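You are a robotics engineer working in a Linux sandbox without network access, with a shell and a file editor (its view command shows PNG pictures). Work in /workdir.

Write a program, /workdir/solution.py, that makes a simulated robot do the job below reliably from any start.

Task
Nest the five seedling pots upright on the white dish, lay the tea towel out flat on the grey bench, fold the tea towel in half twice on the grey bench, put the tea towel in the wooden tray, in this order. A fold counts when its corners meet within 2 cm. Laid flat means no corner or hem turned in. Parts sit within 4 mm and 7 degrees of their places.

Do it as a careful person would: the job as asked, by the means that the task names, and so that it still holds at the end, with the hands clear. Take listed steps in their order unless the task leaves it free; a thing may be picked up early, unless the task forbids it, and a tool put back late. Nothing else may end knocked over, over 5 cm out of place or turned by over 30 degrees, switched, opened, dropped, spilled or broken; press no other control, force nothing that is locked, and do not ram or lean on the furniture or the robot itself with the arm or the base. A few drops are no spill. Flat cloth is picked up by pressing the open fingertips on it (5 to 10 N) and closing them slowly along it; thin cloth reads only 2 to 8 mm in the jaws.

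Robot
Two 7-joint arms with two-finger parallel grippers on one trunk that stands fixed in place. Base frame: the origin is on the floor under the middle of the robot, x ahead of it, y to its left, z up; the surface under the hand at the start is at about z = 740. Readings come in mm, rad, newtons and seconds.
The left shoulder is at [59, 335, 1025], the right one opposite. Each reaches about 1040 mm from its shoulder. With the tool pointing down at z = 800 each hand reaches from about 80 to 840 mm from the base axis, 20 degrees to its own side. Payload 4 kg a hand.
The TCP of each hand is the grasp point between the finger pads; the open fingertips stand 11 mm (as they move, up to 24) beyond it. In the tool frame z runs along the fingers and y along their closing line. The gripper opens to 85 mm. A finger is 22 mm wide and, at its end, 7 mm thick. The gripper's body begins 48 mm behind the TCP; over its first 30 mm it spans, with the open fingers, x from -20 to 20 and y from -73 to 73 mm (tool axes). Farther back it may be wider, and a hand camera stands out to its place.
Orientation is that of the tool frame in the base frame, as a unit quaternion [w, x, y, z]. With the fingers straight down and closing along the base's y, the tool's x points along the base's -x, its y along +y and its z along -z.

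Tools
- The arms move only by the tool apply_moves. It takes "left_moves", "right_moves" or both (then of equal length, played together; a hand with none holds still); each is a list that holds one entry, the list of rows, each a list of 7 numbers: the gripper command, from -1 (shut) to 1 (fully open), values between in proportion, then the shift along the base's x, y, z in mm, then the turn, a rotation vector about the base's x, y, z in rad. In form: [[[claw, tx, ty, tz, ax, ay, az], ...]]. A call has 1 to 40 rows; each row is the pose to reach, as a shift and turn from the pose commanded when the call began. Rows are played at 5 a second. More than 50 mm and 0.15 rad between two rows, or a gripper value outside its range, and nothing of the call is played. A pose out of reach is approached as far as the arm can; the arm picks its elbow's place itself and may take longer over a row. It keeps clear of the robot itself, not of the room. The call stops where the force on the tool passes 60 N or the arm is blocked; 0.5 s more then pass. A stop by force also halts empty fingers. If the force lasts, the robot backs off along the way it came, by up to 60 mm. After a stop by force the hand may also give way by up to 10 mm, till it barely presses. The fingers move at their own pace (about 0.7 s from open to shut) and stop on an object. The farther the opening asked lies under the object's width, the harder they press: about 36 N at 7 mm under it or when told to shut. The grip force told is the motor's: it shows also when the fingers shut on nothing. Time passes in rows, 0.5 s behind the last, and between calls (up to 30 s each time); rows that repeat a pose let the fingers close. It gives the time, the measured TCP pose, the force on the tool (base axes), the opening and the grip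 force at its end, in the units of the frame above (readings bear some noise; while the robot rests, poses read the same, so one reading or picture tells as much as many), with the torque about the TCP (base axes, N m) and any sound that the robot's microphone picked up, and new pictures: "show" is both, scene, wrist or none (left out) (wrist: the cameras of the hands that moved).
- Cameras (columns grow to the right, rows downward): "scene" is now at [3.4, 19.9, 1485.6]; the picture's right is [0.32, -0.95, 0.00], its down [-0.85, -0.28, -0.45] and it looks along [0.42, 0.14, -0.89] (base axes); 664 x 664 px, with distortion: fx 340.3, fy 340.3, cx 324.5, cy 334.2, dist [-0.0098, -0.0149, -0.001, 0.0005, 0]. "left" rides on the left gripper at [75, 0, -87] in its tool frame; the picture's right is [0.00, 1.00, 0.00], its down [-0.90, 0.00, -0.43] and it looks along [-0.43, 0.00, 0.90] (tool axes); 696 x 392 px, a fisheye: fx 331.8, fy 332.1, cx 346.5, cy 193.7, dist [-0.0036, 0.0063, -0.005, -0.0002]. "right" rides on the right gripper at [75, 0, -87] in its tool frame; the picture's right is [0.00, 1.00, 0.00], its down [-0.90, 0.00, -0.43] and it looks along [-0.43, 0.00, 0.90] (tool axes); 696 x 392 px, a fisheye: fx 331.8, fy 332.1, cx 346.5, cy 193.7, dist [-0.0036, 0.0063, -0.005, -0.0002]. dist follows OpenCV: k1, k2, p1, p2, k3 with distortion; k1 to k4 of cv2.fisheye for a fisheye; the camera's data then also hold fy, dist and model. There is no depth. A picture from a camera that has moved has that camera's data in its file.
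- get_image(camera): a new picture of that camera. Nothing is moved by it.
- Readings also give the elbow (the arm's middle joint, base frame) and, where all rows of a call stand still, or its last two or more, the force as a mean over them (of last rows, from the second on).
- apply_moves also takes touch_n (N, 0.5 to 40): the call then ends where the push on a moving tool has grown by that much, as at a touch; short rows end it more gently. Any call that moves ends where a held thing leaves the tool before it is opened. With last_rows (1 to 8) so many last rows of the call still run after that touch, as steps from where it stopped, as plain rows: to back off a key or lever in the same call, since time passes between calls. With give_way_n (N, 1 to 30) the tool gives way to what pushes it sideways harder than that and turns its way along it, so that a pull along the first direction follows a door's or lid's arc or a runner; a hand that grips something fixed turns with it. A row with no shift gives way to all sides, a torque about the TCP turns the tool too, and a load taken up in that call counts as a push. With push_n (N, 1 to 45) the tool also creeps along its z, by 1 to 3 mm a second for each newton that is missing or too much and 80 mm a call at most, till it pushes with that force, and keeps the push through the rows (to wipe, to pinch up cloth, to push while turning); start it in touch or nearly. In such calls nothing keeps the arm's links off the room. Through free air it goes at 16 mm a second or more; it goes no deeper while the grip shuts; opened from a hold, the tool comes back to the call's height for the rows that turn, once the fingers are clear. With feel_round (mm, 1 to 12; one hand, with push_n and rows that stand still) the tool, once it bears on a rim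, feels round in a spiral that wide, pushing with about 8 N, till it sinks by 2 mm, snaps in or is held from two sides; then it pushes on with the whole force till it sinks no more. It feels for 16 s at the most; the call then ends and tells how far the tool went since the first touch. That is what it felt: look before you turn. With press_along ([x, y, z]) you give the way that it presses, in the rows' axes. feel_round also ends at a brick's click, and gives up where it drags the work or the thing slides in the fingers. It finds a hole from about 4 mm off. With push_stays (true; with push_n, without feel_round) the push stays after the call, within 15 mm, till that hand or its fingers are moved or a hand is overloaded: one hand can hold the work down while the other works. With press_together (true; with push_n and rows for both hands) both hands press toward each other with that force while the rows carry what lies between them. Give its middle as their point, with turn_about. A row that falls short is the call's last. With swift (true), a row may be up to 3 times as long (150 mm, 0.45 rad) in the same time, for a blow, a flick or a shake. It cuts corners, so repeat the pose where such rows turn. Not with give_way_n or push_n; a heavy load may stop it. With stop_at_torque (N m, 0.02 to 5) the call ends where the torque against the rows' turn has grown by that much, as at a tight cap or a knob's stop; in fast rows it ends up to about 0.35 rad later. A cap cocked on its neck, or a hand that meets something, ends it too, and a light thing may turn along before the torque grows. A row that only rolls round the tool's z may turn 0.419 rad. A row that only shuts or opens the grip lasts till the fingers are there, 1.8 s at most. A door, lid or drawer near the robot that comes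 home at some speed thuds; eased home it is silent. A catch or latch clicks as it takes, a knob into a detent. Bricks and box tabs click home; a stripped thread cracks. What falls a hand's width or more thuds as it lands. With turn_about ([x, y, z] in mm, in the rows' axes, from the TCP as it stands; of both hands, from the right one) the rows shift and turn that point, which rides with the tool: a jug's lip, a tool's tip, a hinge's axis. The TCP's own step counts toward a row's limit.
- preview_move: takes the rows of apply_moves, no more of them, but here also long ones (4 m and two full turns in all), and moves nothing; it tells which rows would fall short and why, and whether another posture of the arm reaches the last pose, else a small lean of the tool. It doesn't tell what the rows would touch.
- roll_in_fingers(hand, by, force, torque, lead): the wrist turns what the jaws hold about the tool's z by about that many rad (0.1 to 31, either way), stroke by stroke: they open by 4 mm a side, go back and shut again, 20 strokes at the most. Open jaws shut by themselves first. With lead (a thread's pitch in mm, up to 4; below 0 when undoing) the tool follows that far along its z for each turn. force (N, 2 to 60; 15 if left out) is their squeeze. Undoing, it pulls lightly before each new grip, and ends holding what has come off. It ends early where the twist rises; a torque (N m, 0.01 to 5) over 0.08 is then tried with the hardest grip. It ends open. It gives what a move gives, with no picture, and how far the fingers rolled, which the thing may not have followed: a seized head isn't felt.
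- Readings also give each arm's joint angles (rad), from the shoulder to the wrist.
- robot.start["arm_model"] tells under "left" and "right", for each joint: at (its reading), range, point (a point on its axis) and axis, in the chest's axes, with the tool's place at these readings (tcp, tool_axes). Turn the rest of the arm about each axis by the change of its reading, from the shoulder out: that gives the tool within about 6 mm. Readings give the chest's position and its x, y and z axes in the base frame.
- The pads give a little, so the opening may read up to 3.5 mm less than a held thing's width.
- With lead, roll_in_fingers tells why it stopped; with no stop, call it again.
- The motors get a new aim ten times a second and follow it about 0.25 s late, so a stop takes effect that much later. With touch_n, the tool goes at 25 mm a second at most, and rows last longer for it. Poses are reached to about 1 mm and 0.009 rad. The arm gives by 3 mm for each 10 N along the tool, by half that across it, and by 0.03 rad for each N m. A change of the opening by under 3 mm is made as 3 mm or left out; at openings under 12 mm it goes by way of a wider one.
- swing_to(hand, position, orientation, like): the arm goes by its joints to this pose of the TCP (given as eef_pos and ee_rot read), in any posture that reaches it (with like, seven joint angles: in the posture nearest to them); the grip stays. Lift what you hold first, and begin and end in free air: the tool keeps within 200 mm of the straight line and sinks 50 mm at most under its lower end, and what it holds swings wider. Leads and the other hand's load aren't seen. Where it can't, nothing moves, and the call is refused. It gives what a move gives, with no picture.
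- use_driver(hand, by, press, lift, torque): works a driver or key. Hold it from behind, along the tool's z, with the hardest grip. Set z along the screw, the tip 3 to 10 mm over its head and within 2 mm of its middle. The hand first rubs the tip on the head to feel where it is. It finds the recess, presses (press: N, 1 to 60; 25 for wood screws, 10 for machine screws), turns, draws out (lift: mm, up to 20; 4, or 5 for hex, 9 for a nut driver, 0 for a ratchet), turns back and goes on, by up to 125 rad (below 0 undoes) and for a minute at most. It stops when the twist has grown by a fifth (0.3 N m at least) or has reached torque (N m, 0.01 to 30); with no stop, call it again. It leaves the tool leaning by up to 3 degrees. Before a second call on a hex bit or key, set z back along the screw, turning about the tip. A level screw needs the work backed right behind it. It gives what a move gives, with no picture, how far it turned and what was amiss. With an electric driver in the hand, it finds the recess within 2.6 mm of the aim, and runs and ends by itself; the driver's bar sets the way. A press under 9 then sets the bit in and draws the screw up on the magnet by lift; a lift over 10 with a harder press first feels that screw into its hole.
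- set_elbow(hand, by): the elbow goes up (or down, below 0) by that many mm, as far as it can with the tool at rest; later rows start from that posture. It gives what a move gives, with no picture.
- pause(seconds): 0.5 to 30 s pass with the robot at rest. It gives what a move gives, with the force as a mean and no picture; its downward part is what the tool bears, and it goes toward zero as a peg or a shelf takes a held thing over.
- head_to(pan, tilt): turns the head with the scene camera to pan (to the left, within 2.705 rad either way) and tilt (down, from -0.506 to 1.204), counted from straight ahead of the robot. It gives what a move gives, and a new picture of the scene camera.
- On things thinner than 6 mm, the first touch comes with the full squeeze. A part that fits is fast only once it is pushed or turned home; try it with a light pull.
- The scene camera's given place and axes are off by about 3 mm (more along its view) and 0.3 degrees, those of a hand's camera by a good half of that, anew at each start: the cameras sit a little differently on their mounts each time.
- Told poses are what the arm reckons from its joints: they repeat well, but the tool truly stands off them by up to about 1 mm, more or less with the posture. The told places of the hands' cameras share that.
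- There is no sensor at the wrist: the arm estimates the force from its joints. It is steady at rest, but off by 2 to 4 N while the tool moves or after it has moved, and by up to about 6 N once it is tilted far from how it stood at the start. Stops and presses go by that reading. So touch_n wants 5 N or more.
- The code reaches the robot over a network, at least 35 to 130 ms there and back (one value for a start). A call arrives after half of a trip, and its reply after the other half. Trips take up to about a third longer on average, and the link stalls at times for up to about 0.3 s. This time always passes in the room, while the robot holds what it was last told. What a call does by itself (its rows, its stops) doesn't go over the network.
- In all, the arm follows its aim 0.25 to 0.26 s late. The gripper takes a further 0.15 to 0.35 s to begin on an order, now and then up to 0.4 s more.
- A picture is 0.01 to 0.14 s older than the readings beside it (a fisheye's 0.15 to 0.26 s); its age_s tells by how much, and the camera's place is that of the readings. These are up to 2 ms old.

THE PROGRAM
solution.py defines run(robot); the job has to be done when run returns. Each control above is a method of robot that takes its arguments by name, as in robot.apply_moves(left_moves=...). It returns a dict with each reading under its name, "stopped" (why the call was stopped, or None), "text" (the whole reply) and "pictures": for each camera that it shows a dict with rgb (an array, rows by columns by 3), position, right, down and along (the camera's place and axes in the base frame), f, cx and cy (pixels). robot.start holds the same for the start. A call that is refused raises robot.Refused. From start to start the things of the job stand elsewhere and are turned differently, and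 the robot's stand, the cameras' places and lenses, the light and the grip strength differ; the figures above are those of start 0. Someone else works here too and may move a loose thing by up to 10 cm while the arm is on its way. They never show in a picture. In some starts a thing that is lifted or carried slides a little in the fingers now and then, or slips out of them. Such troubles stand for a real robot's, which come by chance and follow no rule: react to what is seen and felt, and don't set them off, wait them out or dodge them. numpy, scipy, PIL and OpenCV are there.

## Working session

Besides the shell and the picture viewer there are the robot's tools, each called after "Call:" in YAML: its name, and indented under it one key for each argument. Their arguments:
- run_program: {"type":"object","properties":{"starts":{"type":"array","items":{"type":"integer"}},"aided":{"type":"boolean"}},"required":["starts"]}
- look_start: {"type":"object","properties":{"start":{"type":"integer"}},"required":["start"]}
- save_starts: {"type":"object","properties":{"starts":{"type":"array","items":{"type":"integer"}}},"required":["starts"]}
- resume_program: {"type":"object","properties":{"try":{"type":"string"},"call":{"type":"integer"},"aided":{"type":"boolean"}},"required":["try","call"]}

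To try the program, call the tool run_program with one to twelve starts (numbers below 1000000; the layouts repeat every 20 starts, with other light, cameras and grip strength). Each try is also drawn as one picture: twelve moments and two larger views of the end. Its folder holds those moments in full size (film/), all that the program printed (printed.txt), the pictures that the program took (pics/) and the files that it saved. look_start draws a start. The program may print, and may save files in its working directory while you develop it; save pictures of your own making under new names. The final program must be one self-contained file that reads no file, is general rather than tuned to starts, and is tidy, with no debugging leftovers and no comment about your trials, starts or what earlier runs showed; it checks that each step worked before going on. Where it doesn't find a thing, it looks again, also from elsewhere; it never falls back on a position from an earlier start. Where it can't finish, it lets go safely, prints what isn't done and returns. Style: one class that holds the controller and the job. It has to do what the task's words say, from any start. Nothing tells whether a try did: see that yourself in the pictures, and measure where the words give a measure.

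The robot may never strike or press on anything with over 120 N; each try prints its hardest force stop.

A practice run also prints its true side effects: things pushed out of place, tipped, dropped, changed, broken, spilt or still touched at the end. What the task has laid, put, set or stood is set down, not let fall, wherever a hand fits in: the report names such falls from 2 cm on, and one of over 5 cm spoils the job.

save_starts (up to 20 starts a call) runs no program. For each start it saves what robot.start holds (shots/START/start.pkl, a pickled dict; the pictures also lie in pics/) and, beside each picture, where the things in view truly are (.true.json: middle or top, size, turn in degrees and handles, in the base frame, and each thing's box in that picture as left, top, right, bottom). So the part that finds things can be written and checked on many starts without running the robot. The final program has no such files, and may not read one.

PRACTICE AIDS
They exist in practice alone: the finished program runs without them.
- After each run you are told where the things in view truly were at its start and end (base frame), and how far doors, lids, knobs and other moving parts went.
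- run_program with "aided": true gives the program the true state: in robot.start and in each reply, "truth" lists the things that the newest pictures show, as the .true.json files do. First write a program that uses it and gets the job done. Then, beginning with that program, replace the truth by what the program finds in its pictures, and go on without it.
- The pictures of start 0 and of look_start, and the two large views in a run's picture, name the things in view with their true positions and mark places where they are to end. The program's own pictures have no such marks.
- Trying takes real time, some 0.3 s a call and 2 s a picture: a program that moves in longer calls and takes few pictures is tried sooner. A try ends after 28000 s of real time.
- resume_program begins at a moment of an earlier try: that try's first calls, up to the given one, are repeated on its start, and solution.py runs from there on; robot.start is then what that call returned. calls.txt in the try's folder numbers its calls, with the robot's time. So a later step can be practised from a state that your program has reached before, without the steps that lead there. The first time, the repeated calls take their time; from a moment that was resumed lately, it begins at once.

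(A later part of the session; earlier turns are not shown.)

```bash
cd /workdir && sed -n 330,640p dev/main.py
```

```text
    def place(self, hand):
        return self.state(hand)[0]

    def height(self, hand):
        return self.state(hand)[1].real

    def opening(self, hand):
        return self.now[hand + "_finger_gap"]

    def move(self, ways, step=44.0, hold=0, **options):
        """Takes the hands together through their way points; False where the robot stopped early."""
        goals, legs = {hand: self.state(hand) for hand in ways}, []
        for k in range(max(map(len, ways.values()))):
            points = {hand: way[min(k, len(way) - 1)] for hand, way in ways.items()}
            goals = {hand: np.where(np.isnan(points[hand]), goals[hand], points[hand]) for hand in ways}
            legs.append(goals)
        while legs:
            rows = [{hand: self.state(hand) for hand in ways}]
            while legs and len(rows) <= 34:
                here, there = rows[-1], legs[0]
                change = [abs(there[hand] - here[hand]) for hand in ways]
                count = int(np.ceil(max(max(np.hypot(c[0], c[1]) / step, (c[2] + c[3]) / 0.14, 1) for c in change)))
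                fits = min(count, 35 - len(rows))
                rows += [{hand: here[hand] + (there[hand] - here[hand]) * (k + 1) / count for hand in ways}
                         for k in range(fits)]
                if fits == count:
                    legs.pop(0)
            if not self.play(rows + ([] if legs else rows[-1:] * hold), options):
                return False
            if legs and self.miss(rows[-1]) > 40:
                raise Trouble("a pose is out of reach")
        if not options and self.miss(goals) > 25:
            raise Trouble("a pose is out of reach")
        return True

    def play(self, rows, options):
        moves = {}
        for hand in rows[0]:
            start, facing = tool_frame(rows[0][hand])
            lines = []
            for row in rows[1:]:
                tcp, turn = tool_frame(row[hand])
                claw = np.clip(row[hand][4].real / 42.5 - 1, -1, 1)
                lines.append([float(x) for x in (claw, *(tcp - start), *(turn * facing.inv()).as_rotvec())])
            moves[hand + "_moves"] = [lines]
        try:
            self.now = self.robot.apply_moves(**moves, **options)
        except self.robot.Refused as refusal:
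            raise Trouble(f"a move was refused: {refusal}") from refusal
        for hand, last in rows[-1].items():
            self.gap[hand] = last[4].real
            self.yaw[hand] = (self.yaw[hand] + last[2].real) / 2
        return not self.now["stopped"]

    def miss(self, goals):
        return max(np.hypot(*abs(self.state(hand) - goal)[:2]) for hand, goal in goals.items())

    def go(self, hand, *way, **options):
        return self.move({hand: way}, **options)

    def travel(self, ways, **options):
        """A move that nothing should stop."""
        if not self.move(ways, **options):
            raise Trouble(self.now["stopped"])

    def look(self, camera):
        return with_layers(self.robot.get_image(camera=camera)["pictures"][camera])

    def lean_for(self, hand, at, z, toward, lean=0):
        """Adds to a lean the least in one direction with which a hand reaches a place."""
        for angle in sorted(np.arange(-10, 20) * 0.05, key=abs):
            total = lean + angle * toward
            wrist = at - WRIST * np.sin(abs(total)) * unit(total) - SHOULDER[hand]
            if 262 < np.hypot(abs(wrist), z + WRIST * np.cos(abs(total)) - SHOULDER_Z) < 700:
                return total
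        raise Trouble("a place is out of reach")

    def over(self, hand, at, z, yaw, gap=np.nan, lean=0):
        """A pose whose closing line stays level, leaning as far as the reach needs."""
        return pose(at, z, yaw, self.lean_for(hand, at, z, heading(yaw), lean), gap)

    def reaching(self, hand, at, z, yaw, lean):
        """A pose that leans further, in line with the arm, where the reach needs it."""
        return pose(at, z, yaw, self.lean_for(hand, at, z, unit(at - SHOULDER[hand]), lean))

    def rise(self, hand, z):
        return pose(z=max(z, self.height(hand)))

    def park(self, *hands):
        self.travel({hand: [self.rise(hand, 930), pose(340 + 100j + 500j * SIDE[hand], 1030, 1.2 * -SIDE[hand], 0, 85)]
                     for hand in hands})

    def locate_tray(self):
        for pan, nod in ((0.1, 1.0), (-0.25, 1.1), (0.4, 0.9)):
            self.now = self.robot.head_to(pan=pan, tilt=nod)
            self.tray = find_tray(self.look("scene"))
            if self.tray:
                return
        for at in (450 - 250j, 450 + 0j):
            self.travel({"right": [self.over("right", at, 1080, INWARD["right"], 85)]}, hold=1)
            self.tray = find_tray(self.look("right"))
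            self.park("right")
            if self.tray:
                return
        raise Trouble("the tray does not show")

    # The pots

    def stack_top(self, count):
        return BENCH + DISH_FLOOR + POT_HEIGHT + POT_PITCH * (count - 1)

    def rim(self, pic, layer, guess, z, radius, spread):
        """Fits a rim in a picture of the left hand, allowing for how its camera sits."""
        centre, z, share = fit_rim(pic, layer, guess, z, radius, spread)
        return centre - self.skew * heading(self.yaw["left"]), z, share

    def overview(self, around):
        self.travel({"left": [self.rise("left", 900), self.over("left", around - 20j, 1050, -np.pi / 2, 85)]}, hold=1)
        return self.look("left")

    def locate_dish(self):
        """Finds the dish from two opposite sides, which also shows how far off the camera sits."""
        self.now = self.robot.head_to(pan=0.25, tilt=1.0)
        pots = find_pots(self.look("scene"), BENCH + POT_HEIGHT)
        around = np.mean(pots) if pots else 450 + 450j
        for shift in (80, 100 - 120j, 100 + 120j, -60):
            pic = self.overview(around + shift)
            self.dish, score = find_dish(pic, around, 300)
            if score > 0.7:
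                break
        else:
            raise Trouble("the dish does not show")
        self.edge = find_edge(pic, camera_place(pic))
        self.skew, seen = 0, []
        for yaw in (-np.pi / 2, np.pi / 2):
            self.travel({"left": [pose(self.dish - 50 * heading(yaw), 850, yaw, 0)]}, hold=2)
            pic = self.look("left")
            self.dish, _ = find_dish(pic, self.dish, 110)
            seen.append(self.rim(pic, "light", self.dish, BENCH + DISH_HEIGHT, DISH_RADIUS, 2.6)[0])
        if abs(seen[1] - seen[0]) < 12:
            self.dish, self.skew = np.mean(seen), (seen[1] - seen[0]) / 2j

    def locate_stack(self, pic):
        """Follows the dish if it has been moved, and counts the pots on it by the height of the top rim."""
        if self.nested:
            top = self.stack_top(self.nested)
            fits = [self.rim(pic, "red", pot, top, POT_RADIUS, 2.2) for pot in find_pots(pic, top) if abs(pot - self.dish) < 110]
            fits = [fit for fit in fits if fit[2] > 0.6 and fit[1] < self.height("left") - 10]
            if not fits:
                raise Trouble("the stack does not show")
            centre, z, _ = min(fits, key=lambda fit: abs(fit[0] - self.dish) + 3 * abs(fit[1] - top))
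            self.nested = int(np.clip(round((z - self.stack_top(0)) / POT_PITCH), 1, POTS))
        else:
            centre, score = find_dish(pic, self.dish, 110)
            if score < 0.6:
                raise Trouble("the dish does not show")
            centre = self.rim(pic, "light", centre, BENCH + DISH_HEIGHT, DISH_RADIUS, 2.6)[0]
        if abs(centre - self.dish) > 6:
            self.dish = centre

    def loose_pots(self, pic):
        pots = [pot for pot in find_pots(pic, BENCH + POT_HEIGHT) if abs(pot - self.dish) > 55]
        return sorted(pots, key=lambda pot: abs(pot - self.dish))

    def nest_pots(self):
        self.locate_dish()
        pots = []
        for attempt in range(4 * POTS):
            try:
                if self.nested == POTS:
                    self.travel({"left": [pose(self.dish - 55 * heading(self.yaw["left"]), self.stack_top(POTS) + 50)]}, hold=1)
                    self.locate_stack(self.look("left"))
                    if self.nested == POTS:
                        return
                if not pots:
                    pots = self.loose_pots(self.overview(self.dish - 70 + 50j + (attempt > 0) * 110 * heading(attempt)))
                if pots:
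                    self.set_pot(self.take_pot(pots.pop(0), pots))
            except Trouble as trouble:
                print("Trying a pot again:", trouble)
                pots = []
        raise Trouble("not all pots could be nested")

    def take_pot(self, pot, others):
        others = np.array([*others, self.dish])

        def room(yaw):
            fingers = pot + heading(yaw) * np.array([11 + 48j, -11 + 48j, 11 - 48j, -11 - 48j])
            return min(abs(fingers[:, None] - others).min(), POT_RADIUS + 22) - abs(yaw)

        yaw = max(np.linspace(-np.pi / 2, np.pi / 2, 13), key=room)
        rim = BENCH + POT_HEIGHT
        clear = max(rim, self.stack_top(self.nested)) + 25
        self.travel({"left": [self.rise("left", clear), self.over("left", pot, clear, yaw, 74), pose(z=rim + 35)]}, hold=1)
        pic = self.look("left")
        near = [seen for seen in find_pots(pic, rim) if abs(seen - pot) < 25]
        if not near:
            raise Trouble("the pot has moved")
        pot, z, share = self.rim(pic, "red", near[0], rim, POT_RADIUS, 1.8)
        if share < 0.6 or abs(z - rim) > 12:
            self.stand_up(pic, near[0], others)
            raise Trouble("the pot was not upright")
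        self.travel({"left": [self.over("left", pot, rim + 8, yaw)]})
        self.go("left", pose(pot, rim - 17), step=5, touch_n=8)
        if self.height("left") < rim - 12:
            self.go("left", pose(gap=52))
        if not self.has_pot():
            self.go("left", pose(gap=74))
            raise Trouble("the pot was missed")
        return yaw

    def stand_up(self, pic, pot, others):
        """Takes a lying pot by its collar with the hand leaning, and tips it upright onto a free spot."""
        collar, mouth, share = fit_lying_pot(pic, pot)
        if share < 0.94:
            return
        clear = self.stack_top(POTS) + 40
        mouth = (mouth + 2.3) % (2 * np.pi) - 2.3

        def grip(at, z, yaw, lean, beyond):
            return pose(at + beyond * np.sin(lean) * heading(yaw), z - beyond * np.cos(lean), yaw, lean * heading(yaw))

        z, lean = BENCH + LYING_COLLAR, -0.4
        self.travel({"left": [pose(z=clear), pose(collar, clear, mouth, 0, 78), grip(collar, z, mouth, lean, -45)]})
        self.go("left", grip(collar, z, mouth, lean, 12), step=5, touch_n=10)
        self.go("left", pose(gap=52))
        if not self.has_pot():
            self.go("left", pose(gap=78))
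            return
        spots = (self.dish + grid(-230, -30, 40, 170, 10.0)).ravel()
        spot = spots[abs(spots[:, None] - others).min(1).argmax()]
        z, yaw = BENCH + POT_HEIGHT - 8.5, -np.pi / 2
        self.travel({"left": [pose(z=clear), grip(spot, clear + 12, yaw, lean, 12),
                              grip(spot, clear, yaw, lean + LYING_TILT, 12), grip(spot, z + 15, yaw, lean + LYING_TILT, 12)]})
        self.go("left", pose(z=self.height("left") - 18), step=3, touch_n=5)
        self.go("left", pose(gap=76))
        self.travel({"left": [grip(spot, z, yaw, lean + LYING_TILT, -50), pose(z=clear)]}, step=25)

    def has_pot(self):
        return 54.5 < self.opening("left") < 62

    def set_pot(self, yaw):
        carry = max(self.stack_top(self.nested), BENCH + POT_HEIGHT) + POT_HEIGHT - 3
        self.travel({"left": [pose(z=carry), pose(self.dish - 55 * heading(yaw), carry, yaw, 0)]}, hold=1)
        self.locate_stack(self.look("left"))
        if not self.has_pot():
            raise Trouble("the pot slipped out")
        seat = self.stack_top(self.nested + 1) - 17
        self.travel({"left": [pose(self.dish, carry, yaw, 0)]})
        self.go("left", pose(self.dish, seat - 4, yaw, 0), step=5, touch_n=5)
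        self.go("left", pose(gap=72))
        self.travel({"left": [pose(z=seat + 45)]})
        self.nested += 1

    # Holding cloth

    def press(self, spots, gap, push=9.0, layers=1):
        """Presses the fingertips on the cloth; spots holds a place, a yaw and a lean for each hand."""
        touch = np.interp(gap, [0, 30, 45, 60, 85], [1.5, 1, -0.5, -3.7, -12]) + BENCH + 2.5 * layers
        self.travel({hand: [self.over(hand, at, touch + z, yaw, gap, lean) for z in (45, 5)]
                     for hand, (at, yaw, lean) in spots.items()})
        self.bear_down(spots, push)

    def bear_down(self, hands, push):
        for _ in range(4):
            self.move({hand: [pose()] for hand in hands}, hold=2, push_n=push)
            if all(self.now[hand + "_contact_force"][2] > push - 3 for hand in hands):
                return

    def pinch(self, spots, gap, push=9.0, **options):
        self.press(spots, gap, push, **options)
        self.move({hand: [pose(gap=0)] for hand in spots}, push_n=push)

    def holds(self, hand):
        return self.opening(hand) > 0.5

    def carry(self, ways, **options):
        self.travel(ways, **options)
        if not all(map(self.holds, ways)):
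            raise Trouble("the towel slipped out")

    def pair(self, middle, half, z, lean=0):
        """Poses of both hands side by side, their cameras toward each other."""
        return [self.reaching(hand, middle + 1j * SIDE[hand] * half, z, INWARD[hand], lean) for hand in HANDS]

    def carry_pairs(self, pairs, **options):
        self.carry(dict(zip(HANDS, zip(*pairs))), **options)

    # Laying the towel flat

    def grab_heap(self, hand):
        cells = grid(self.edge, 760, -450, 700, 3.0)
        spots = cells[sample(self.look("scene"), "blue", level(BENCH + 20)(cells)) > 0.5]
        at = spots[abs(spots - spots.mean()).argmin()]
        yaw = INWARD[hand] / 2
        self.travel({hand: [self.over(hand, at, 950, yaw, 60), self.over(hand, at, 830, yaw)]})
        self.go(hand, pose(z=BENCH - 8), step=5, touch_n=5)
        self.move({hand: [pose(gap=0)]}, push_n=7)
        self.carry({hand: [pose(z=950), pose(z=1150, lean=0.7 * unit(at - SHOULDER[hand]))]}, step=35)

    def find_tip(self, holder, foot, facing):
        """Lowers the hanging towel in steps before the other hand's camera, till its lowest tip is located."""
        taker, high = OTHER[holder], heading(-0.96 * SIDE[holder])
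        self.carry({holder: [pose(foot, 1620, np.angle(high), 1.5 * high)]}, step=35)
        self.travel({taker: [pose(foot - 170 * facing, 935, np.angle(facing), 1.58 * facing, 85)]}, hold=8)
        pic = self.look(taker)
        plane, cells = upright(foot, 1j * facing), grid(-180, 180, 850, 1050, 1.5)
        outlines, heights = [], []
        for z in range(1580, 1000, -40):
            self.carry({holder: [pose(foot, z)]}, step=20, hold=2)
```

```bash
cd /workdir && sed -n 640,903p dev/main.py; echo ------; cat dev/x3.py; echo -----; cat dev/build.py; echo -----; cat dev/wrap.py
```

```text
            self.carry({holder: [pose(foot, z)]}, step=20, hold=2)
            before, pic = pic, self.look(taker)
            outlines.append(hanging_outline(before, pic, plane, cells))
            heights.append(self.height(holder))
            tip = lowest_tip(outlines[-3:], heights[-3:], pic["position"], plane, cells) if len(heights) > 2 else None
            if tip is not None:
                return complex(*tip[:2]), tip[2]
            if outlines[-1].min() < 865:
                break
        return None

    def take_lowest(self, holder):
        """Hangs the towel from one hand and takes its lowest corner with the other; gives the length between."""
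        taker, foot = OTHER[holder], 480 + 0j
        for bearing in (1.3, 1.0, 1.55, 1.2):
            facing = heading(-bearing * SIDE[taker])
            tip = self.find_tip(holder, foot, facing)
            if tip is None:
                continue
            at, z = tip[0], tip[1] + 17
            self.travel({taker: [pose(at - 90 * facing, z), pose(at + 20 * facing, z)]}, step=30)
            self.go(taker, pose(gap=0))
            if self.holds(taker):
                self.go(holder, pose(z=min(self.height(holder) + 110, 1620)), step=5, touch_n=5)
                length = np.hypot(abs(self.place(holder) - self.place(taker)), self.height(holder) - self.height(taker))
                self.carry({holder: [pose(z=self.height(holder) - 15)], taker: [pose()]})
                return length
            self.travel({taker: [pose(at - 120 * facing, gap=85)]})
        raise Trouble("the towel's lowest corner could not be taken")

    def hand_over(self, holder, length):
        """Brings the lower hand over the upper one, which then lets go."""
        taker, foot, side = OTHER[holder], 480 + 0j, 1j * SIDE[holder]
        low = self.height(taker)
        inward = heading(-1.3 * SIDE[holder])
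        self.carry({holder: [pose(foot + 100 * side, low + 0.8 * length), pose(z=1080, yaw=np.angle(inward), lean=0.9 * inward)],
                    taker: [pose(foot - 60 * side, low + 0.1 * length), pose(z=1080 + 0.5 * length)]}, step=35)
        self.go(holder, pose(gap=85))
        self.travel({holder: [pose(foot + 240 * side, 1090)]})

    def lay_diagonal(self, length):
        """Lays the towel down from two opposite corners, so that the other two stick out; the left hand lets go."""
        half = length / 2 - 12
        y = 1j * (self.dish.imag + 5 - half)

        def both(x, z, left, right):
            return [self.reaching("left", x + y + 1j * half, z, -1.1, -1j * left),
                    self.reaching("right", x + y - 1j * half, z, np.pi / 2, 1j * right)]

        self.carry_pairs([both(540, 1130, 0.2, 0.4)], step=35, hold=2)
        self.carry_pairs([both(590, 1090, 0.2, 0.4), both(460, 1000, 0.2, 0.3), both(350, 900, 0.3, 0.2),
                          both(260, 800, 0.35, 0)], step=28)
        self.go("left", pose(z=780))
        self.go("left", pose(gap=60))
        self.travel({"left": [pose(self.place("left") + 50j, 850), pose(z=930)]})

    def pinch_peak(self):
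        """The left hand pinches the corner that shares a hem with the right hand's."""
        axis = heading(2.18)
        guess = self.place("right") - 1j * axis * 250
        yaw = np.angle(1j * axis)
        self.travel({"left": [self.over("left", guess + 10, 950, yaw, 85)]}, hold=1)
        corner, axis, *_ = find_corner(self.look("left"), guess, 1, 2.18 + np.arange(-8, 9) * 0.1, 130)
        self.pinch({"left": (corner + axis * (36 + 16j), yaw + np.angle(1j * axis / heading(yaw)), 0)}, 54)

    def lane(self):
        centre, axis, length, width = self.tray
        tray = centre.imag + abs(axis.imag) * length / 2 + abs(axis.real) * width / 2
        return 1j * ((tray + self.dish.imag - DISH_RADIUS) / 2 - 5)

    def hang(self):
        """Lifts the towel by two corners of a hem and draws that hem straight; gives half the hands' distance."""
        y = self.lane()
        self.carry({hand: [pose(z=self.height(hand) + 90)] for hand in HANDS}, step=30)
        self.carry_pairs([self.pair(450 + y - 20j, 125, 1030, 0.1), self.pair(540 + y, 125, 1290, 1.0)], step=35)
        wide = self.pair(540 + y, 175, 1290, 1.0)
        self.move({hand: [end] for hand, end in zip(HANDS, wide)}, step=5, touch_n=5)
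        return abs(self.place("left") - self.place("right")) / 2 - 5

    def spread(self):
        """Lays the hanging towel down toward the robot, its free hem trailing."""
        half, y = self.hang(), self.lane()
        self.carry_pairs([self.pair(730 + y, half, 1290, 1.25)], step=22, hold=3)
        way = [(720, 1225, 1.2), (615, 1168, 0.9), (450, 1030, 0.4), (310, 870, 0), (self.edge + 25, 765, 0)]
        self.carry_pairs([self.pair(x + y, half, z, lean) for x, z, lean in way], step=22)
        self.move({hand: [pose(gap=60)] for hand in HANDS})
        self.travel({hand: [pose(self.place(hand) - 10, 790), pose(z=850)] for hand in HANDS}, step=20)

    def slide(self, starts, middle):
        """Slides the towel under the shut fingertips, till they are side by side about a middle."""
        self.press({hand: (starts[hand], 0, 0) for hand in HANDS}, 0, push=6)
        half = abs(starts["left"] - starts["right"]) / 2 + 1
        goals = {hand: middle + 1j * SIDE[hand] * half for hand in HANDS}
        self.move({hand: [pose(at, lean=self.lean_for(hand, at, BENCH, 1))] for hand, at in goals.items()}, step=10, push_n=6)
        self.travel({hand: [pose(z=800)] for hand in HANDS}, step=20)

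    def view_sides(self, x, z):
        """Pictures of the towel's two long edges, each with the place where that edge is expected."""
        places = {hand: x + self.lane() + 135j * SIDE[hand] for hand in HANDS}
        self.travel({hand: [self.rise(hand, 890), self.over(hand, at, z, INWARD[hand], 85)] for hand, at in places.items()}, hold=1)
        return {hand: (self.look(hand), at) for hand, at in places.items()}

    def smooth(self):
        """Lets the near hem fall open over the bench's edge, then draws the towel back by its far hem."""
        y = self.lane()
        self.slide({hand: self.edge + 145 + y + 105j * SIDE[hand] for hand in HANDS}, self.edge + 25 + y)
        starts = {}
        for hand, (pic, guess) in self.view_sides(self.edge + 310, 900).items():
            corner, axis, *_ = find_corner(pic, guess, SIDE[hand], np.pi + np.arange(-6, 7) * 0.07, 120)
            starts[hand] = corner + axis * (18 + 62j * SIDE[hand])
        self.slide(starts, self.edge + 22 + LENGTH - 18 + y)

    def check_flat(self):
        """Gives the far and near corner of each long edge and whether the far hem is white, or None if not flat."""
        corners, hems, tips = {}, [], []
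        for hand, (pic, middle) in self.view_sides(self.edge + 22 + LENGTH / 2, 960).items():
            far, near = (find_corner(pic, middle + way * 220, way * SIDE[hand], np.angle(-way) + np.arange(-5, 6) * 0.05, 75)
                         for way in (1, -1))
            corners[hand] = np.array([far[0], near[0]])
            hems.append((far[2], near[2]))
            tips += [far[3], near[3]]
        lengths = np.array([abs(far - near) for far, near in corners.values()])
        widths = abs(corners["left"] - corners["right"])
        whole = abs(lengths - LENGTH).max() < 12 and abs(widths - WIDTH).max() < 14
        return (corners, hems[0][0]) if whole and all(tips) and hems[0] == hems[1] and sum(hems[0]) == 1 else None

    def pinch_near_hem(self):
        spots = {}
        for hand, (pic, guess) in self.view_sides(self.edge + 70, 900).items():
            corner, axis, *_ = find_corner(pic, guess, -SIDE[hand], np.arange(-6, 7) * 0.05, 70)
            spots[hand] = corner + axis * (36 - 18j * SIDE[hand]), INWARD[hand] + np.angle(axis), 0
        self.pinch(spots, 54)

    def flatten(self):
        holder = "left"
        self.grab_heap(holder)
        for turn in range(5):
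            length = self.take_lowest(holder)
            if turn and length > 565 - 12 * turn or turn == 4:
                break
            self.hand_over(holder, length)
            holder = OTHER[holder]
        self.lay_diagonal(length)
        self.pinch_peak()
        for turn in range(3):
            if turn:
                self.pinch_near_hem()
            self.spread()
            self.smooth()
            flat = self.check_flat()
            if flat:
                return flat
        raise Trouble("the towel does not lie flat")

    # Folding

    def fold_once(self, corners, white):
        """Lifts the towel by the middles of its long edges and lays it down doubled, the crease toward the robot."""
        spots = {}
        for hand, (far, near) in corners.items():
            axis = unit(far - near)
            spots[hand] = (far + near) / 2 - 22j * SIDE[hand] * axis, INWARD[hand] + np.angle(axis), 0.28j * (hand == "left")
        middle = (spots["left"][0] + spots["right"][0]) / 2
        self.pinch(spots, 50)
        half = abs(spots["left"][0] - spots["right"][0]) / 2
        y = 1j * middle.imag
        self.carry({hand: [pose(z=BENCH + 100)] for hand in HANDS}, step=20)
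        self.carry_pairs([self.pair(middle.real + y, half, 1010), self.pair(590 + y, half, 1005, 0.2)], step=25, hold=3)
        self.carry_pairs([self.pair(x + y, half, z, lean) for x, z, lean in
                          [(560, 985, 0.15), (460, 930, 0), (300, 770, -0.1), (275, 750, -0.2)]], step=20)
        self.move({hand: [pose(gap=40)] for hand in HANDS})
        self.travel({hand: [pose(self.place(hand) - 10, 790), pose(z=850)] for hand in HANDS}, step=25)
        return 275 + LENGTH / 4 - 12 + y, white

    def in_line(self, middle, half, z, axis):
        """Poses of both hands on a crease that points away from the robot, the left hand farther off."""
        return [self.reaching(hand, middle + axis * SIDE[hand] * half, z, np.angle(axis), -0.1 * axis * SIDE[hand])
                for hand in HANDS]

    def pinch_line(self, middle, half, axis, gap, push, layers, lean=0):
        self.travel({"left": [pose(middle + axis * (half + 20), 850, np.angle(axis), -0.1 * axis)]})
        self.travel({"right": [pose(middle - axis * (half + 100j), 900, np.angle(axis), 0.1 * axis),
                               pose(middle - axis * half, 850)]})
        self.pinch({hand: (middle + axis * SIDE[hand] * half, np.angle(axis), lean - 0.1 * axis * SIDE[hand])
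                    for hand in HANDS}, gap, push, layers=layers)

    def view_fold(self, hand, middle, axis, z, width, white):
        """Fits the top layer of the folded towel; gives its far right corner and the direction to its far hem."""
        self.travel({hand: [self.rise(hand, 900), pose(middle - 20j * axis, 1000, np.angle(-1j * axis), 0, 85)]}, hold=1)
        pic = self.look(hand)
        guess = middle + axis * (LENGTH / 4 - HEM[white] - 62)
        end, back, quality = find_stripes(pic, level(z), 4, -width, (-45, 169, -width - 25, 25), guess, 42,
                                          np.angle(-axis) + np.arange(-6, 7) * 0.03)
        return end - back * HEM[white], -back

    def fold_again(self, middle, white):
        self.park("right")
        corner, axis = self.view_fold("left", middle, 1, BENCH + 4, WIDTH, white)
        centre = corner + axis * (-LENGTH / 4 + 3 + 1j * WIDTH / 2)
        half = 97
        self.pinch_line(centre, half, axis, self.GAP2, self.PUSH2, 2)
        self.carry({hand: [pose(z=BENCH + 70)] for hand in HANDS}, step=15)
        self.carry_pairs([self.in_line(centre, half, 935, axis), self.in_line(centre - 195j * axis, half, 930, axis)], step=20, hold=3)
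        self.carry_pairs([self.in_line(centre + 1j * axis * v, half, z, axis) for v, z in
                          [(-180, 912), (-100, 865), (-10, 775), (10, 754)]], step=16)
        self.move({hand: [pose(gap=40)] for hand in HANDS})
        self.travel({hand: [pose(self.place(hand) + 10j * axis, 790), pose(z=850)] for hand in HANDS}, step=25)
        return centre - 70j * axis, axis, white

    def stow(self, middle, axis, white):
        self.park("right")
        corner, axis = self.view_fold("left", middle, axis, BENCH + 8, WIDTH / 2 - 10, white)
        self.locate_tray()
        crease = corner + axis * (-LENGTH / 4 + 3 + 1j * (WIDTH / 2 - 5))
        half = 95
        grip = crease - 1j * axis * self.INSET
        self.pinch_line(grip, half, axis, self.GAP3, self.PUSH3, 4, 1j * axis * self.TILT3)
        self.carry_pairs([self.in_line(grip - 15j * axis, half, 800, axis), self.in_line(grip - 80j * axis, half, 900, axis),
                          self.in_line(grip - 80j * axis, half, 965, axis)], step=18)
        centre, axis, length, width = self.tray
        self.carry_pairs([self.in_line(centre - 1j * axis * 125, half, 950, axis)], step=25, hold=3)
        self.carry_pairs([self.in_line(centre + 1j * axis * (v - self.INSET / 2), half, z, axis) for v, z in
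                          [(-100, 930), (-15, 875), (70, 785), (85, 762)]], step=16)
        self.move({hand: [pose(gap=36)] for hand in HANDS})
        self.travel({hand: [pose(self.place(hand) + 5j * axis, 800), pose(z=900)] for hand in HANDS}, step=25)
        self.park("left")
        self.view_fold("right", centre, axis, BENCH + 14, WIDTH / 2 - 10, white)

    # The whole job

    def let_go(self):
        """Sets down whatever cloth is held and takes the hands clear."""
        self.now = self.robot.pause(seconds=0.5)
        lower, upper = sorted(HANDS, key=lambda hand: (self.gap[hand] < 1 and self.holds(hand), self.height(hand)))
        self.go(lower, pose(gap=85))
        self.park(lower)
        if self.gap[upper] < 1 and self.holds(upper):
            y, yaw = self.lane(), INWARD[upper] / 2
            self.travel({upper: [self.rise(upper, 1000), self.reaching(upper, 520 + y, 1150, yaw, 0.6 * heading(yaw)),
                                 self.over(upper, 480 + y, 950, yaw), self.over(upper, 350 + y, 785, yaw)]}, step=30)
            self.go(upper, pose(gap=85))
        self.park(upper)

    def handle_towel(self):
        self.locate_tray()
        for _ in range(8):
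            try:
                self.stow(*self.fold_again(*self.fold_once(*self.flatten())))
                return
            except Trouble as trouble:
                print("Starting the towel again:", trouble)
                self.let_go()
        raise Trouble("the towel could not be folded")

    def work(self):
        self.park(*HANDS)
        self.nest_pots()
        self.park("left")
        self.handle_towel()
        self.park(*HANDS)


def run(robot):
    Job(robot).work()
------
    VAR = [(60, 9, 0, 60, 9, 0.12), (75, 9, 40, 65, 9, 0), (60, 6, 0, 60, 9, 0), (50, 9, 10, 70, 9, 0.1),
           (60, 14, 35, 55, 6, 0), (75, 6, 45, 75, 14, 0)]
    GAP2, PUSH2, INSET, GAP3, PUSH3, TILT3 = (property(lambda s, k=k: s.VAR[s.layout % 6][k]) for k in range(6))
    flats = restarts = 0

    def pinch(self, spots, *a, **k):
        Job.pinch(self, spots, *a, **k)
        self.look("right" if "right" in spots else "left")

    def carry_pairs(self, pairs, **k):
        Job.carry_pairs(self, pairs, **k)
        if k.get("hold"):
            self.look("scene")

    def check_flat(self):
        self.flats += 1
        try:
            out = Job.check_flat(self)
        except Trouble:
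            out = None
        c = self.own[:, 0] + 1j * self.own[:, 1]
        sides = abs(c - np.roll(c, -1))
        good = abs(sides - [LENGTH, WIDTH, LENGTH, WIDTH]).max() < 12
        log("FLAT seen", bool(out), "true", good, rnd(sides))
        if good and not out:
            left, right = (np.array(sorted(c[k], key=lambda p: -p.real)) for k in np.argsort(-c.imag).reshape(2, 2))
            return {"left": left, "right": right}, bool(c[1].real > c[0].real)
        if not good and self.flats >= 2:
            raise RuntimeError("enough")
        return out

    def let_go(self):
        log("== let_go", traceback.format_exc().splitlines()[-1])
        self.restarts += 1
        Job.let_go(self)
        if self.restarts >= 2:
            raise RuntimeError("enough")

    def resumed(self, name, args):
        order = ["fold_once", "fold_again", "stow"]
        for step in order[order.index(name):]:
            args = getattr(self, step)(*args)
        self.park(*HANDS)
        self.look("scene")
-----
import sys,pickle
# build.py extra.py [stage files...]
L={tuple(pickle.load(open(f'/workdir/shots/{s}/start.pkl','rb'))['left_eef_pos'][:2]):s for s in range(20)}
extra=open('/workdir/dev/'+sys.argv[1]).read() if len(sys.argv)>1 else ''
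R={}
for f in sys.argv[2:]:
    b=open(f,'rb').read(); R[pickle.loads(b)[2]['key']]=b
w=open('/workdir/dev/wrap.py').read().replace('@LAYOUTS@',repr(L)).replace('@EXTRA@',extra).replace('@RESUME@',repr(R))
w=w.replace('@TRACED@',repr(['fit_lying_pot','find_stripes','find_corner','lowest_tip','hem_step','find_edge','find_tray']))
w=w.replace('@STAGES@',repr(['nest_pots','grab_heap','take_lowest','lay_diagonal','pinch_peak','spread','smooth','check_flat','pinch_near_hem','fold_once','fold_again','stow','let_go']))
src=open('/workdir/dev/main.py').read()+w
compile(src,'s','exec'); open('/workdir/solution.py','w').write(src)
-----


# ---------------------------------------------------------------- development harness
import inspect, json, pickle, time, traceback

LAYOUTS = @LAYOUTS@
T0 = time.time()
LOG = open("log.txt", "w")


def rnd(v):
    if isinstance(v, (tuple, list)):
        return "(" + ", ".join(rnd(x) for x in v) + ")"
    if isinstance(v, np.ndarray):
        return rnd(v.tolist()) if v.ndim else rnd(v.item())
    if isinstance(v, complex):
        return f"{v.real:.1f}{v.imag:+.1f}j" if abs(v) > 1.01 or v == 0 else f"<{np.degrees(np.angle(v)):.1f}"
    if isinstance(v, (float, np.floating)):
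        return f"{v:.2f}" if abs(v) < 10 else f"{v:.1f}"
    return str(v)[:60]


def log(*a):
    print(*a, file=LOG, flush=True)


def traced(f):
    def g(*a, **k):
        out = f(*a, **k)
        log("     ", f.__name__, "->", rnd(out))
        return out
    return g


for _n in @TRACED@:
    if _n in globals():
        globals()[_n] = traced(globals()[_n])


def where():
    skip = ("where", "play", "move", "go", "travel", "carry", "carry_pairs", "look", "g", "<dictcomp>", "<listcomp>", "<genexpr>", "overview", "pinch", "<lambda>")
    f = inspect.currentframe()
    while f.f_code.co_name in skip:
        f = f.f_back
    return f"{f.f_code.co_name}_{f.f_lineno}"


class Counter:
    def __init__(self, robot):
        self.robot, self.start, self.Refused, self.n = robot, robot.start, robot.Refused, 0

    def __getattr__(self, name):
        def call(**k):
            self.n += 1
            return getattr(self.robot, name)(**k)
        return call


def staged(name):
    def g(self, *a):
        state = {k: v for k, v in vars(self).items() if k not in ("robot", "now", "truth")}
        state["key"] = (*self.now["left_eef_pos"], *self.now["right_eef_pos"])
        log(f"== {name}{rnd(a)} after call {self.robot.n}")
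        pickle.dump((name, a, state, self.robot.n), open(f"stage_{self.robot.n}_{name}.stage", "wb"))
        return getattr(Job, name)(self, *a)
    return g


class Dev(Job):
    def __init__(self, robot):
        super().__init__(Counter(robot))
        self.layout = LAYOUTS.get(tuple(robot.start["left_eef_pos"][:2]), -1)
        self.shots, self.calls, self.truth = 0, 0, []

    def play(self, rows, options):
        ok = super().play(rows, options)
        s = self.now
        log(f"{s['time_s']:.0f}s/{time.time()-T0:.0f} {where()}", *[
            f"| {h[0]} {rnd(self.place(h))} z{self.height(h):.1f} F{s[h+'_contact_force']} gap {s[h+'_finger_gap']} gf {s[h+'_finger_force']:.0f}"
            + (f" MISS {self.miss({h: rows[-1][h]}):.0f}" if self.miss({h: rows[-1][h]}) > 8 and not options else "")
            for h in rows[0]], ("STOP " + s["stopped"][:90]) if s["stopped"] else "")
        return ok

    def look(self, camera):
        r = self.robot.get_image(camera=camera)
        pic = r["pictures"][camera]
        self.shots += 1
        self.truth = r.get("truth") or []
        name = f"s{self.shots:03d}_{where()}_{camera}"
        keep = {k: v for k, v in self.now.items() if k not in ("pictures", "text", "arm_model", "truth")}
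        pickle.dump({"pic": pic, "truth": self.truth, "state": keep}, open(name + ".pkl", "wb"))
        t = [t for t in self.truth if t["name"] == "tea towel"]
        if t:
            self.own = np.array(t[0]["own_corners"])
        log("   ", name, *([np.array(t[0]["own_corners"]).astype(int).tolist(), "open", t[0].get("lies_open")] if t and "pot" not in name else []))
        return with_layers(pic)

@EXTRA@

for _n in @STAGES@:
    if hasattr(Job, _n) and _n not in vars(Dev):
        setattr(Dev, _n, staged(_n))
RESUME = @RESUME@


def run(robot):
    job = Dev(robot)
    try:
        key = min(RESUME, key=lambda k: abs(np.array(k) - [*robot.start["left_eef_pos"], *robot.start["right_eef_pos"]]).sum()) if RESUME and robot.start["time_s"] > 0 else None
        if key:
            name, args, state, job.robot.n = pickle.loads(RESUME[key])
            vars(job).update(state)
            log("resumed at", name, job.robot.n, "time", robot.start["time_s"])
            job.resumed(name, args)
        else:
            job.work()
    except Exception:
        log(traceback.format_exc())
        print(traceback.format_exc()[-300:])
        job.look("scene")
```

```bash
cd /workdir && ls runs | tail -15; ls runs/014_start11 2>/dev/null | head -120; cat dev/folds.py; cat dev/sheet.py; cat dev/short.py; cat dev/ortho.py
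```

```text
013_start14
013_start15
013_start6
014_start0
014_start10
014_start11
014_start12
014_start13
014_start14
014_start15
014_start17
014_start19
014_start4
014_start8
014_start9
calls.txt
film
film.png
log.txt
pics
printed.txt
s001_locate_dish_454_scene.pkl
s002_locate_dish_457_left.pkl
s003_locate_dish_467_left.pkl
s004_locate_dish_467_left.pkl
s005_nest_pots_506_left.pkl
s006_take_pot_525_left.pkl
s007_set_pot_575_left.pkl
s008_take_pot_525_left.pkl
s009_set_pot_575_left.pkl
s010_take_pot_525_left.pkl
s011_set_pot_575_left.pkl
s012_take_pot_525_left.pkl
s013_set_pot_575_left.pkl
s014_take_pot_525_left.pkl
s015_set_pot_575_left.pkl
s016_nest_pots_502_left.pkl
s017_locate_tray_426_scene.pkl
s018_grab_heap_623_scene.pkl
s019_find_tip_636_right.pkl
s020_find_tip_641_right.pkl
s021_find_tip_641_right.pkl
s022_find_tip_641_right.pkl
s023_find_tip_641_right.pkl
s024_find_tip_641_right.pkl
s025_find_tip_641_right.pkl
s026_find_tip_641_right.pkl
s027_find_tip_641_right.pkl
s028_find_tip_641_right.pkl
s029_find_tip_641_right.pkl
s030_find_tip_641_right.pkl
s031_find_tip_636_left.pkl
s032_find_tip_641_left.pkl
s033_find_tip_641_left.pkl
s034_find_tip_641_left.pkl
s035_find_tip_641_left.pkl
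s036_lay_diagonal_689_scene.pkl
s037_pinch_peak_702_left.pkl
s038_pinch_peak_703_left.pkl
s039_spread_722_scene.pkl
s040_view_sides_740_left.pkl
s041_view_sides_740_right.pkl
s042_view_sides_740_left.pkl
s043_view_sides_740_right.pkl
s044_fold_once_803_right.pkl
s045_fold_once_807_scene.pkl
s046_view_fold_829_left.pkl
s047_pinch_line_823_right.pkl
s048_fold_again_842_scene.pkl
s049_view_fold_829_left.pkl
s050_locate_tray_426_scene.pkl
s051_pinch_line_823_right.pkl
s052_stow_860_scene.pkl
s053_view_fold_829_right.pkl
solution.py
stage_108_take_lowest.stage
stage_123_lay_diagonal.stage
stage_129_pinch_peak.stage
stage_136_spread.stage
stage_145_smooth.stage
stage_163_fold_once.stage
stage_174_fold_again.stage
stage_191_stow.stage
stage_1_nest_pots.stage
stage_71_grab_heap.stage
stage_76_take_lowest.stage
import sys,re,glob
for run in sys.argv[1:]:
    on=False; print('---',run[5:])
    for l in open(run+'/log.txt'):
        if l.startswith('== fold_once'): on=True
        if l.startswith('== let_go'):
            if on: print(l.strip()[:120])
            on=False
        if not on: continue
        m=re.search(r's(\d+)_(\w+?)_\d+_(\w+) (\[\[.*\]\])',l)
        if m: print('  ',m[1],m[2][:10],m[3][0],m[4].replace(', ',',').replace('],[',' '))
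        elif 'find_stripes' in l: print('     ',l.strip()[15:])
        elif re.search(r' (fold_once|pinch_line)_\d+ \|.*\|',l) and re.search(r'gap [0-9]\.',l) and 'z7[45]' and re.search(r'z7[345]',l): print('     ',re.sub(r' F\[[^\]]*\]','',l.strip())[9:140])
import sys, glob, cv2, numpy as np, os
# sheet.py out cols scale files...
out, cols, scale = sys.argv[1], int(sys.argv[2]), float(sys.argv[3])
ims = []
for f in sys.argv[4:]:
    if f.endswith('.pkl'):
        import pickle
        im = pickle.load(open(f, 'rb'))['pic']['rgb'][:, :, ::-1].copy()
    else:
        im = cv2.imread(f)
    im = cv2.resize(im, None, fx=scale, fy=scale, interpolation=cv2.INTER_AREA if scale < 1 else cv2.INTER_CUBIC)
    cv2.putText(im, os.path.basename(f)[:-4], (4, 14), 0, 0.5, (0, 0, 255), 1)
    ims.append(im)
rows = []
for i in range(0, len(ims), cols):
    r = ims[i:i + cols]
    h = max(a.shape[0] for a in r)
    rows.append(np.hstack([np.pad(a, ((0, h - a.shape[0]), (0, 0), (0, 0))) for a in r]))
w = max(r.shape[1] for r in rows)
cv2.imwrite(out, np.vstack([np.pad(r, ((0, 0), (0, w - r.shape[1]), (0, 0))) for r in rows]))
import sys,re
on=False
for l in open(sys.argv[1]):
    if re.search(sys.argv[2],l): on=True
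    if len(sys.argv)>3 and re.search(sys.argv[3],l): break
    if on and not re.search(r'find_tip_\d+ \||lowest_tip -> None|s\d+_find_tip|^  File|^    [a-z~^]+[ .~(]',l): print(re.sub(r' F\[[^\]]*\]','',l.rstrip())[:190] if 'bear' not in l else l.rstrip()[:190])
"""ortho.py out cols x0 x1 y0 y1 px files... : top view (x up, y left) with true corners"""
import sys,pickle,os; sys.path.insert(0,'dev')
import numpy as np, cv2
from main import *
out,cols=sys.argv[1],int(sys.argv[2]); x0,x1,y0,y1,px=map(float,sys.argv[3:8])
ims=[]
for f in sys.argv[8:]:
    d=pickle.load(open(f,'rb')); pic=dict(d['pic']); pic['c']=pic['rgb'].astype(np.float32)
    cells=grid(x0,x1,y0,y1,px)[::-1,::-1]
    im=np.nan_to_num(sample(pic,'c',level(742)(cells))).astype(np.uint8)[:,:,::-1].copy()
    for t in d['truth']:
        if t['name']=='tea towel':
            for k,c in enumerate(t['own_corners']):
                p=(int((y1-c[1])/px),int((x1-c[0])/px)); cv2.circle(im,p,3,(0,0,255),-1); cv2.putText(im,f"{k}:{c[2]:.0f}",(p[0]+4,p[1]-4),0,0.4,(0,0,200),1)
    cv2.putText(im,'/'.join(f.split('/')[-2:])[4:-4],(4,14),0,0.42,(0,160,0),1); ims.append(im)
while len(ims)%cols: ims.append(ims[0]*0)
cv2.imwrite(out,np.vstack([np.hstack(ims[i:i+cols]) for i in range(0,len(ims),cols)]))
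```

```bash
cd /workdir && python dev/folds.py runs/014_start11 runs/014_start17 runs/014_start15 runs/014_start9; python dev/sheet.py viz/a.png 2 1 runs/014_start11/s04{4,6,7,9}*.pkl runs/014_start11/s05{1,3}*.pkl
```

```text
--- 014_start11
      fold_once_803 | l 443.1+368.8j z743.8 gap 3.5 gf 8 | r 442.0+72.2j z741.5 gap 2.8 gf 8
   044 fold_once r [[218,43,747 669,53,746 666,398,741 211,386,741]]
   045 fold_once s [[566,46,777 609,61,776 566,396,781 565,387,778]]
       fold_once_808 | l 275.5+369.2j z750.9 gap 2.8 gf 5 | r 274.5+70.0j z750.1 gap 2.8 gf 8
   046 view_fold l [[497,47,748 504,57,750 495,402,741 495,390,741]]
       (465.5+62.1j, <-178.4, 0.95)
       pinch_line_823 | l 480.8+231.2j z744.9 gap 4.5 gf 34 | r 289.3+229.3j z742.8 gap 3.5 gf 34
   047 pinch_line r [[490,76,747 499,93,747 516,346,742 505,362,741]]
   048 fold_again s [[492,17,774 499,10,792 527,31,807 513,29,797]]
   049 view_fold l [[491,89,745 499,104,749 527,135,741 514,127,743]]
       (458.0+102.9j, <179.6, 0.88)
   050 locate_tra s [[491,89,745 499,104,749 527,135,741 514,127,743]]
       pinch_line_823 | l 478.2+222.3j z745.7 gap 14.0 gf 33 | r 290.5+230.5j z744.4 gap 8.0 gf 24
   051 pinch_line r [[494,116,744 499,134,753 527,152,741 515,145,743]]
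   052 stow s [[499,-316,847 495,-340,875 485,-293,769 457,-280,770]]
   053 view_fold r [[538,-228,754 549,-219,757 486,-282,747 457,-271,750]]
       (497.2-232.3j, <154.7, 0.57)
--- 014_start17
      fold_once_803 | l 447.3+360.9j z743.8 gap 2.5 gf 42 | r 444.4+60.7j z741.4 gap 2.9 gf 5
   044 fold_once r [[217,33,744 669,40,746 673,386,741 218,377,741]]
   045 fold_once s [[575,35,774 606,45,777 614,382,775 589,378,776]]
       fold_once_808 | l 275.7+360.6j z750.9 gap 2.5 gf 41 | r 274.6+59.3j z750.6 gap 2.9 gf 4
   046 view_fold l [[502,40,741 503,45,748 501,390,743 492,385,741]]
       (465.4+48.7j, <-179.3, 0.96)
       pinch_line_823 | l 483.8+218.5j z743.2 gap 4.3 gf 42 | r 291.6+217.4j z742.3 gap 3.6 gf 41
   047 pinch_line r [[503,79,741 504,83,748 508,353,743 498,351,741]]
   048 fold_again s [[501,34,792 497,24,799 505,62,793 494,49,793]]
== let_go <run_path>.Trouble: a pose is out of reach
--- 014_start15
       fold_once_803 | l 444.9+357.0j z743.1 gap 4.1 gf 7 | r 445.0+65.6j z741.5 gap 4.1 gf 3
   057 fold_once r [[669,391,741 215,364,741 223,28,741 664,52,751]]
   058 fold_once s [[592,381,776 590,366,777 568,33,777 586,45,785]]
       fold_once_808 | l 275.0+355.2j z750.2 gap 2.9 gf 4 | r 275.1+63.3j z749.4 gap 2.4 gf 27
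   059 view_fold l [[504,386,741 495,370,743 496,32,741 497,47,752]]
       (502.9+51.9j, <-179.8, 0.97)
       pinch_line_823 | l 486.2+220.9j z743.6 gap 4.3 gf 27 | r 297.0+222.7j z743.1 gap 5.5 gf 19
   060 pinch_line r [[507,362,741 498,353,741 499,53,741 501,72,752]]
   061 fold_again s [[498,28,793 491,27,793 489,12,755 496,3,781]]
   062 view_fold l [[496,120,741 483,103,741 485,62,741 493,85,752]]
       (497.3+105.7j, <178.5, 0.87)
   063 locate_tra s [[496,120,741 483,103,741 485,62,741 493,85,752]]
       pinch_line_823 | l 482.7+262.1j z744.9 gap 3.1 gf 10 | r 296.8+272.4j z744.4 gap 4.8 gf 27
   064 pinch_line r [[493,139,741 479,124,741 475,83,741 490,117,752]]
   065 stow s [[600,-261,819 436,-155,747 399,-147,747 583,-275,807]]
   066 view_fold r [[608,-159,747 439,-145,747 400,-138,747 587,-193,757]]
       (588.6-185.0j, <179.0, 0.83)
--- 014_start9
      fold_once_803 | l 447.0+322.5j z743.2 gap 2.9 gf 35 | r 444.7+26.2j z741.2 gap 3.2 gf 6
   044 fold_once r [[220,-6,741 671,6,741 666,350,750 216,333,741]]
   045 fold_once s [[574,-1,775 605,9,775 589,346,779 581,336,776]]
       fold_once_808 | l 275.0+320.9j z751.6 gap 2.3 gf 35 | r 275.1+24.5j z750.1 gap 2.9 gf 5
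   046 view_fold l [[495,-1,741 505,7,741 497,350,749 489,342,741]]
       (466.9+13.0j, <-179.9, 0.96)
       pinch_line_823 | l 487.1+181.3j z742.9 gap 4.1 gf 7 | r 296.2+183.4j z743.5 gap 4.1 gf 34
   047 pinch_line r [[494,17,742 503,26,742 503,326,752 495,323,741]]
   048 fold_again s [[423,21,741 498,-17,776 487,-3,778 376,59,741]]
   049 view_fold l [[414,12,741 493,40,741 486,65,741 376,89,741]]
       (461.6+55.0j, <-179.9, 0.87)
   050 locate_tra s [[414,12,741 493,40,741 486,65,741 376,89,741]]
       pinch_line_823 | l 479.6+211.2j z743.0 gap 3.2 gf 35 | r 292.1+211.8j z745.6 gap 4.3 gf 35
   051 pinch_line r [[411,29,741 501,85,741 501,120,741 385,117,741]]
   052 stow s [[371,-309,747 494,-377,820 498,-373,857 361,-306,747]]
   053 view_fold r [[377,-280,747 504,-306,747 521,-256,747 373,-267,747]]
       (470.8-285.2j, <166.6, 0.89)
```

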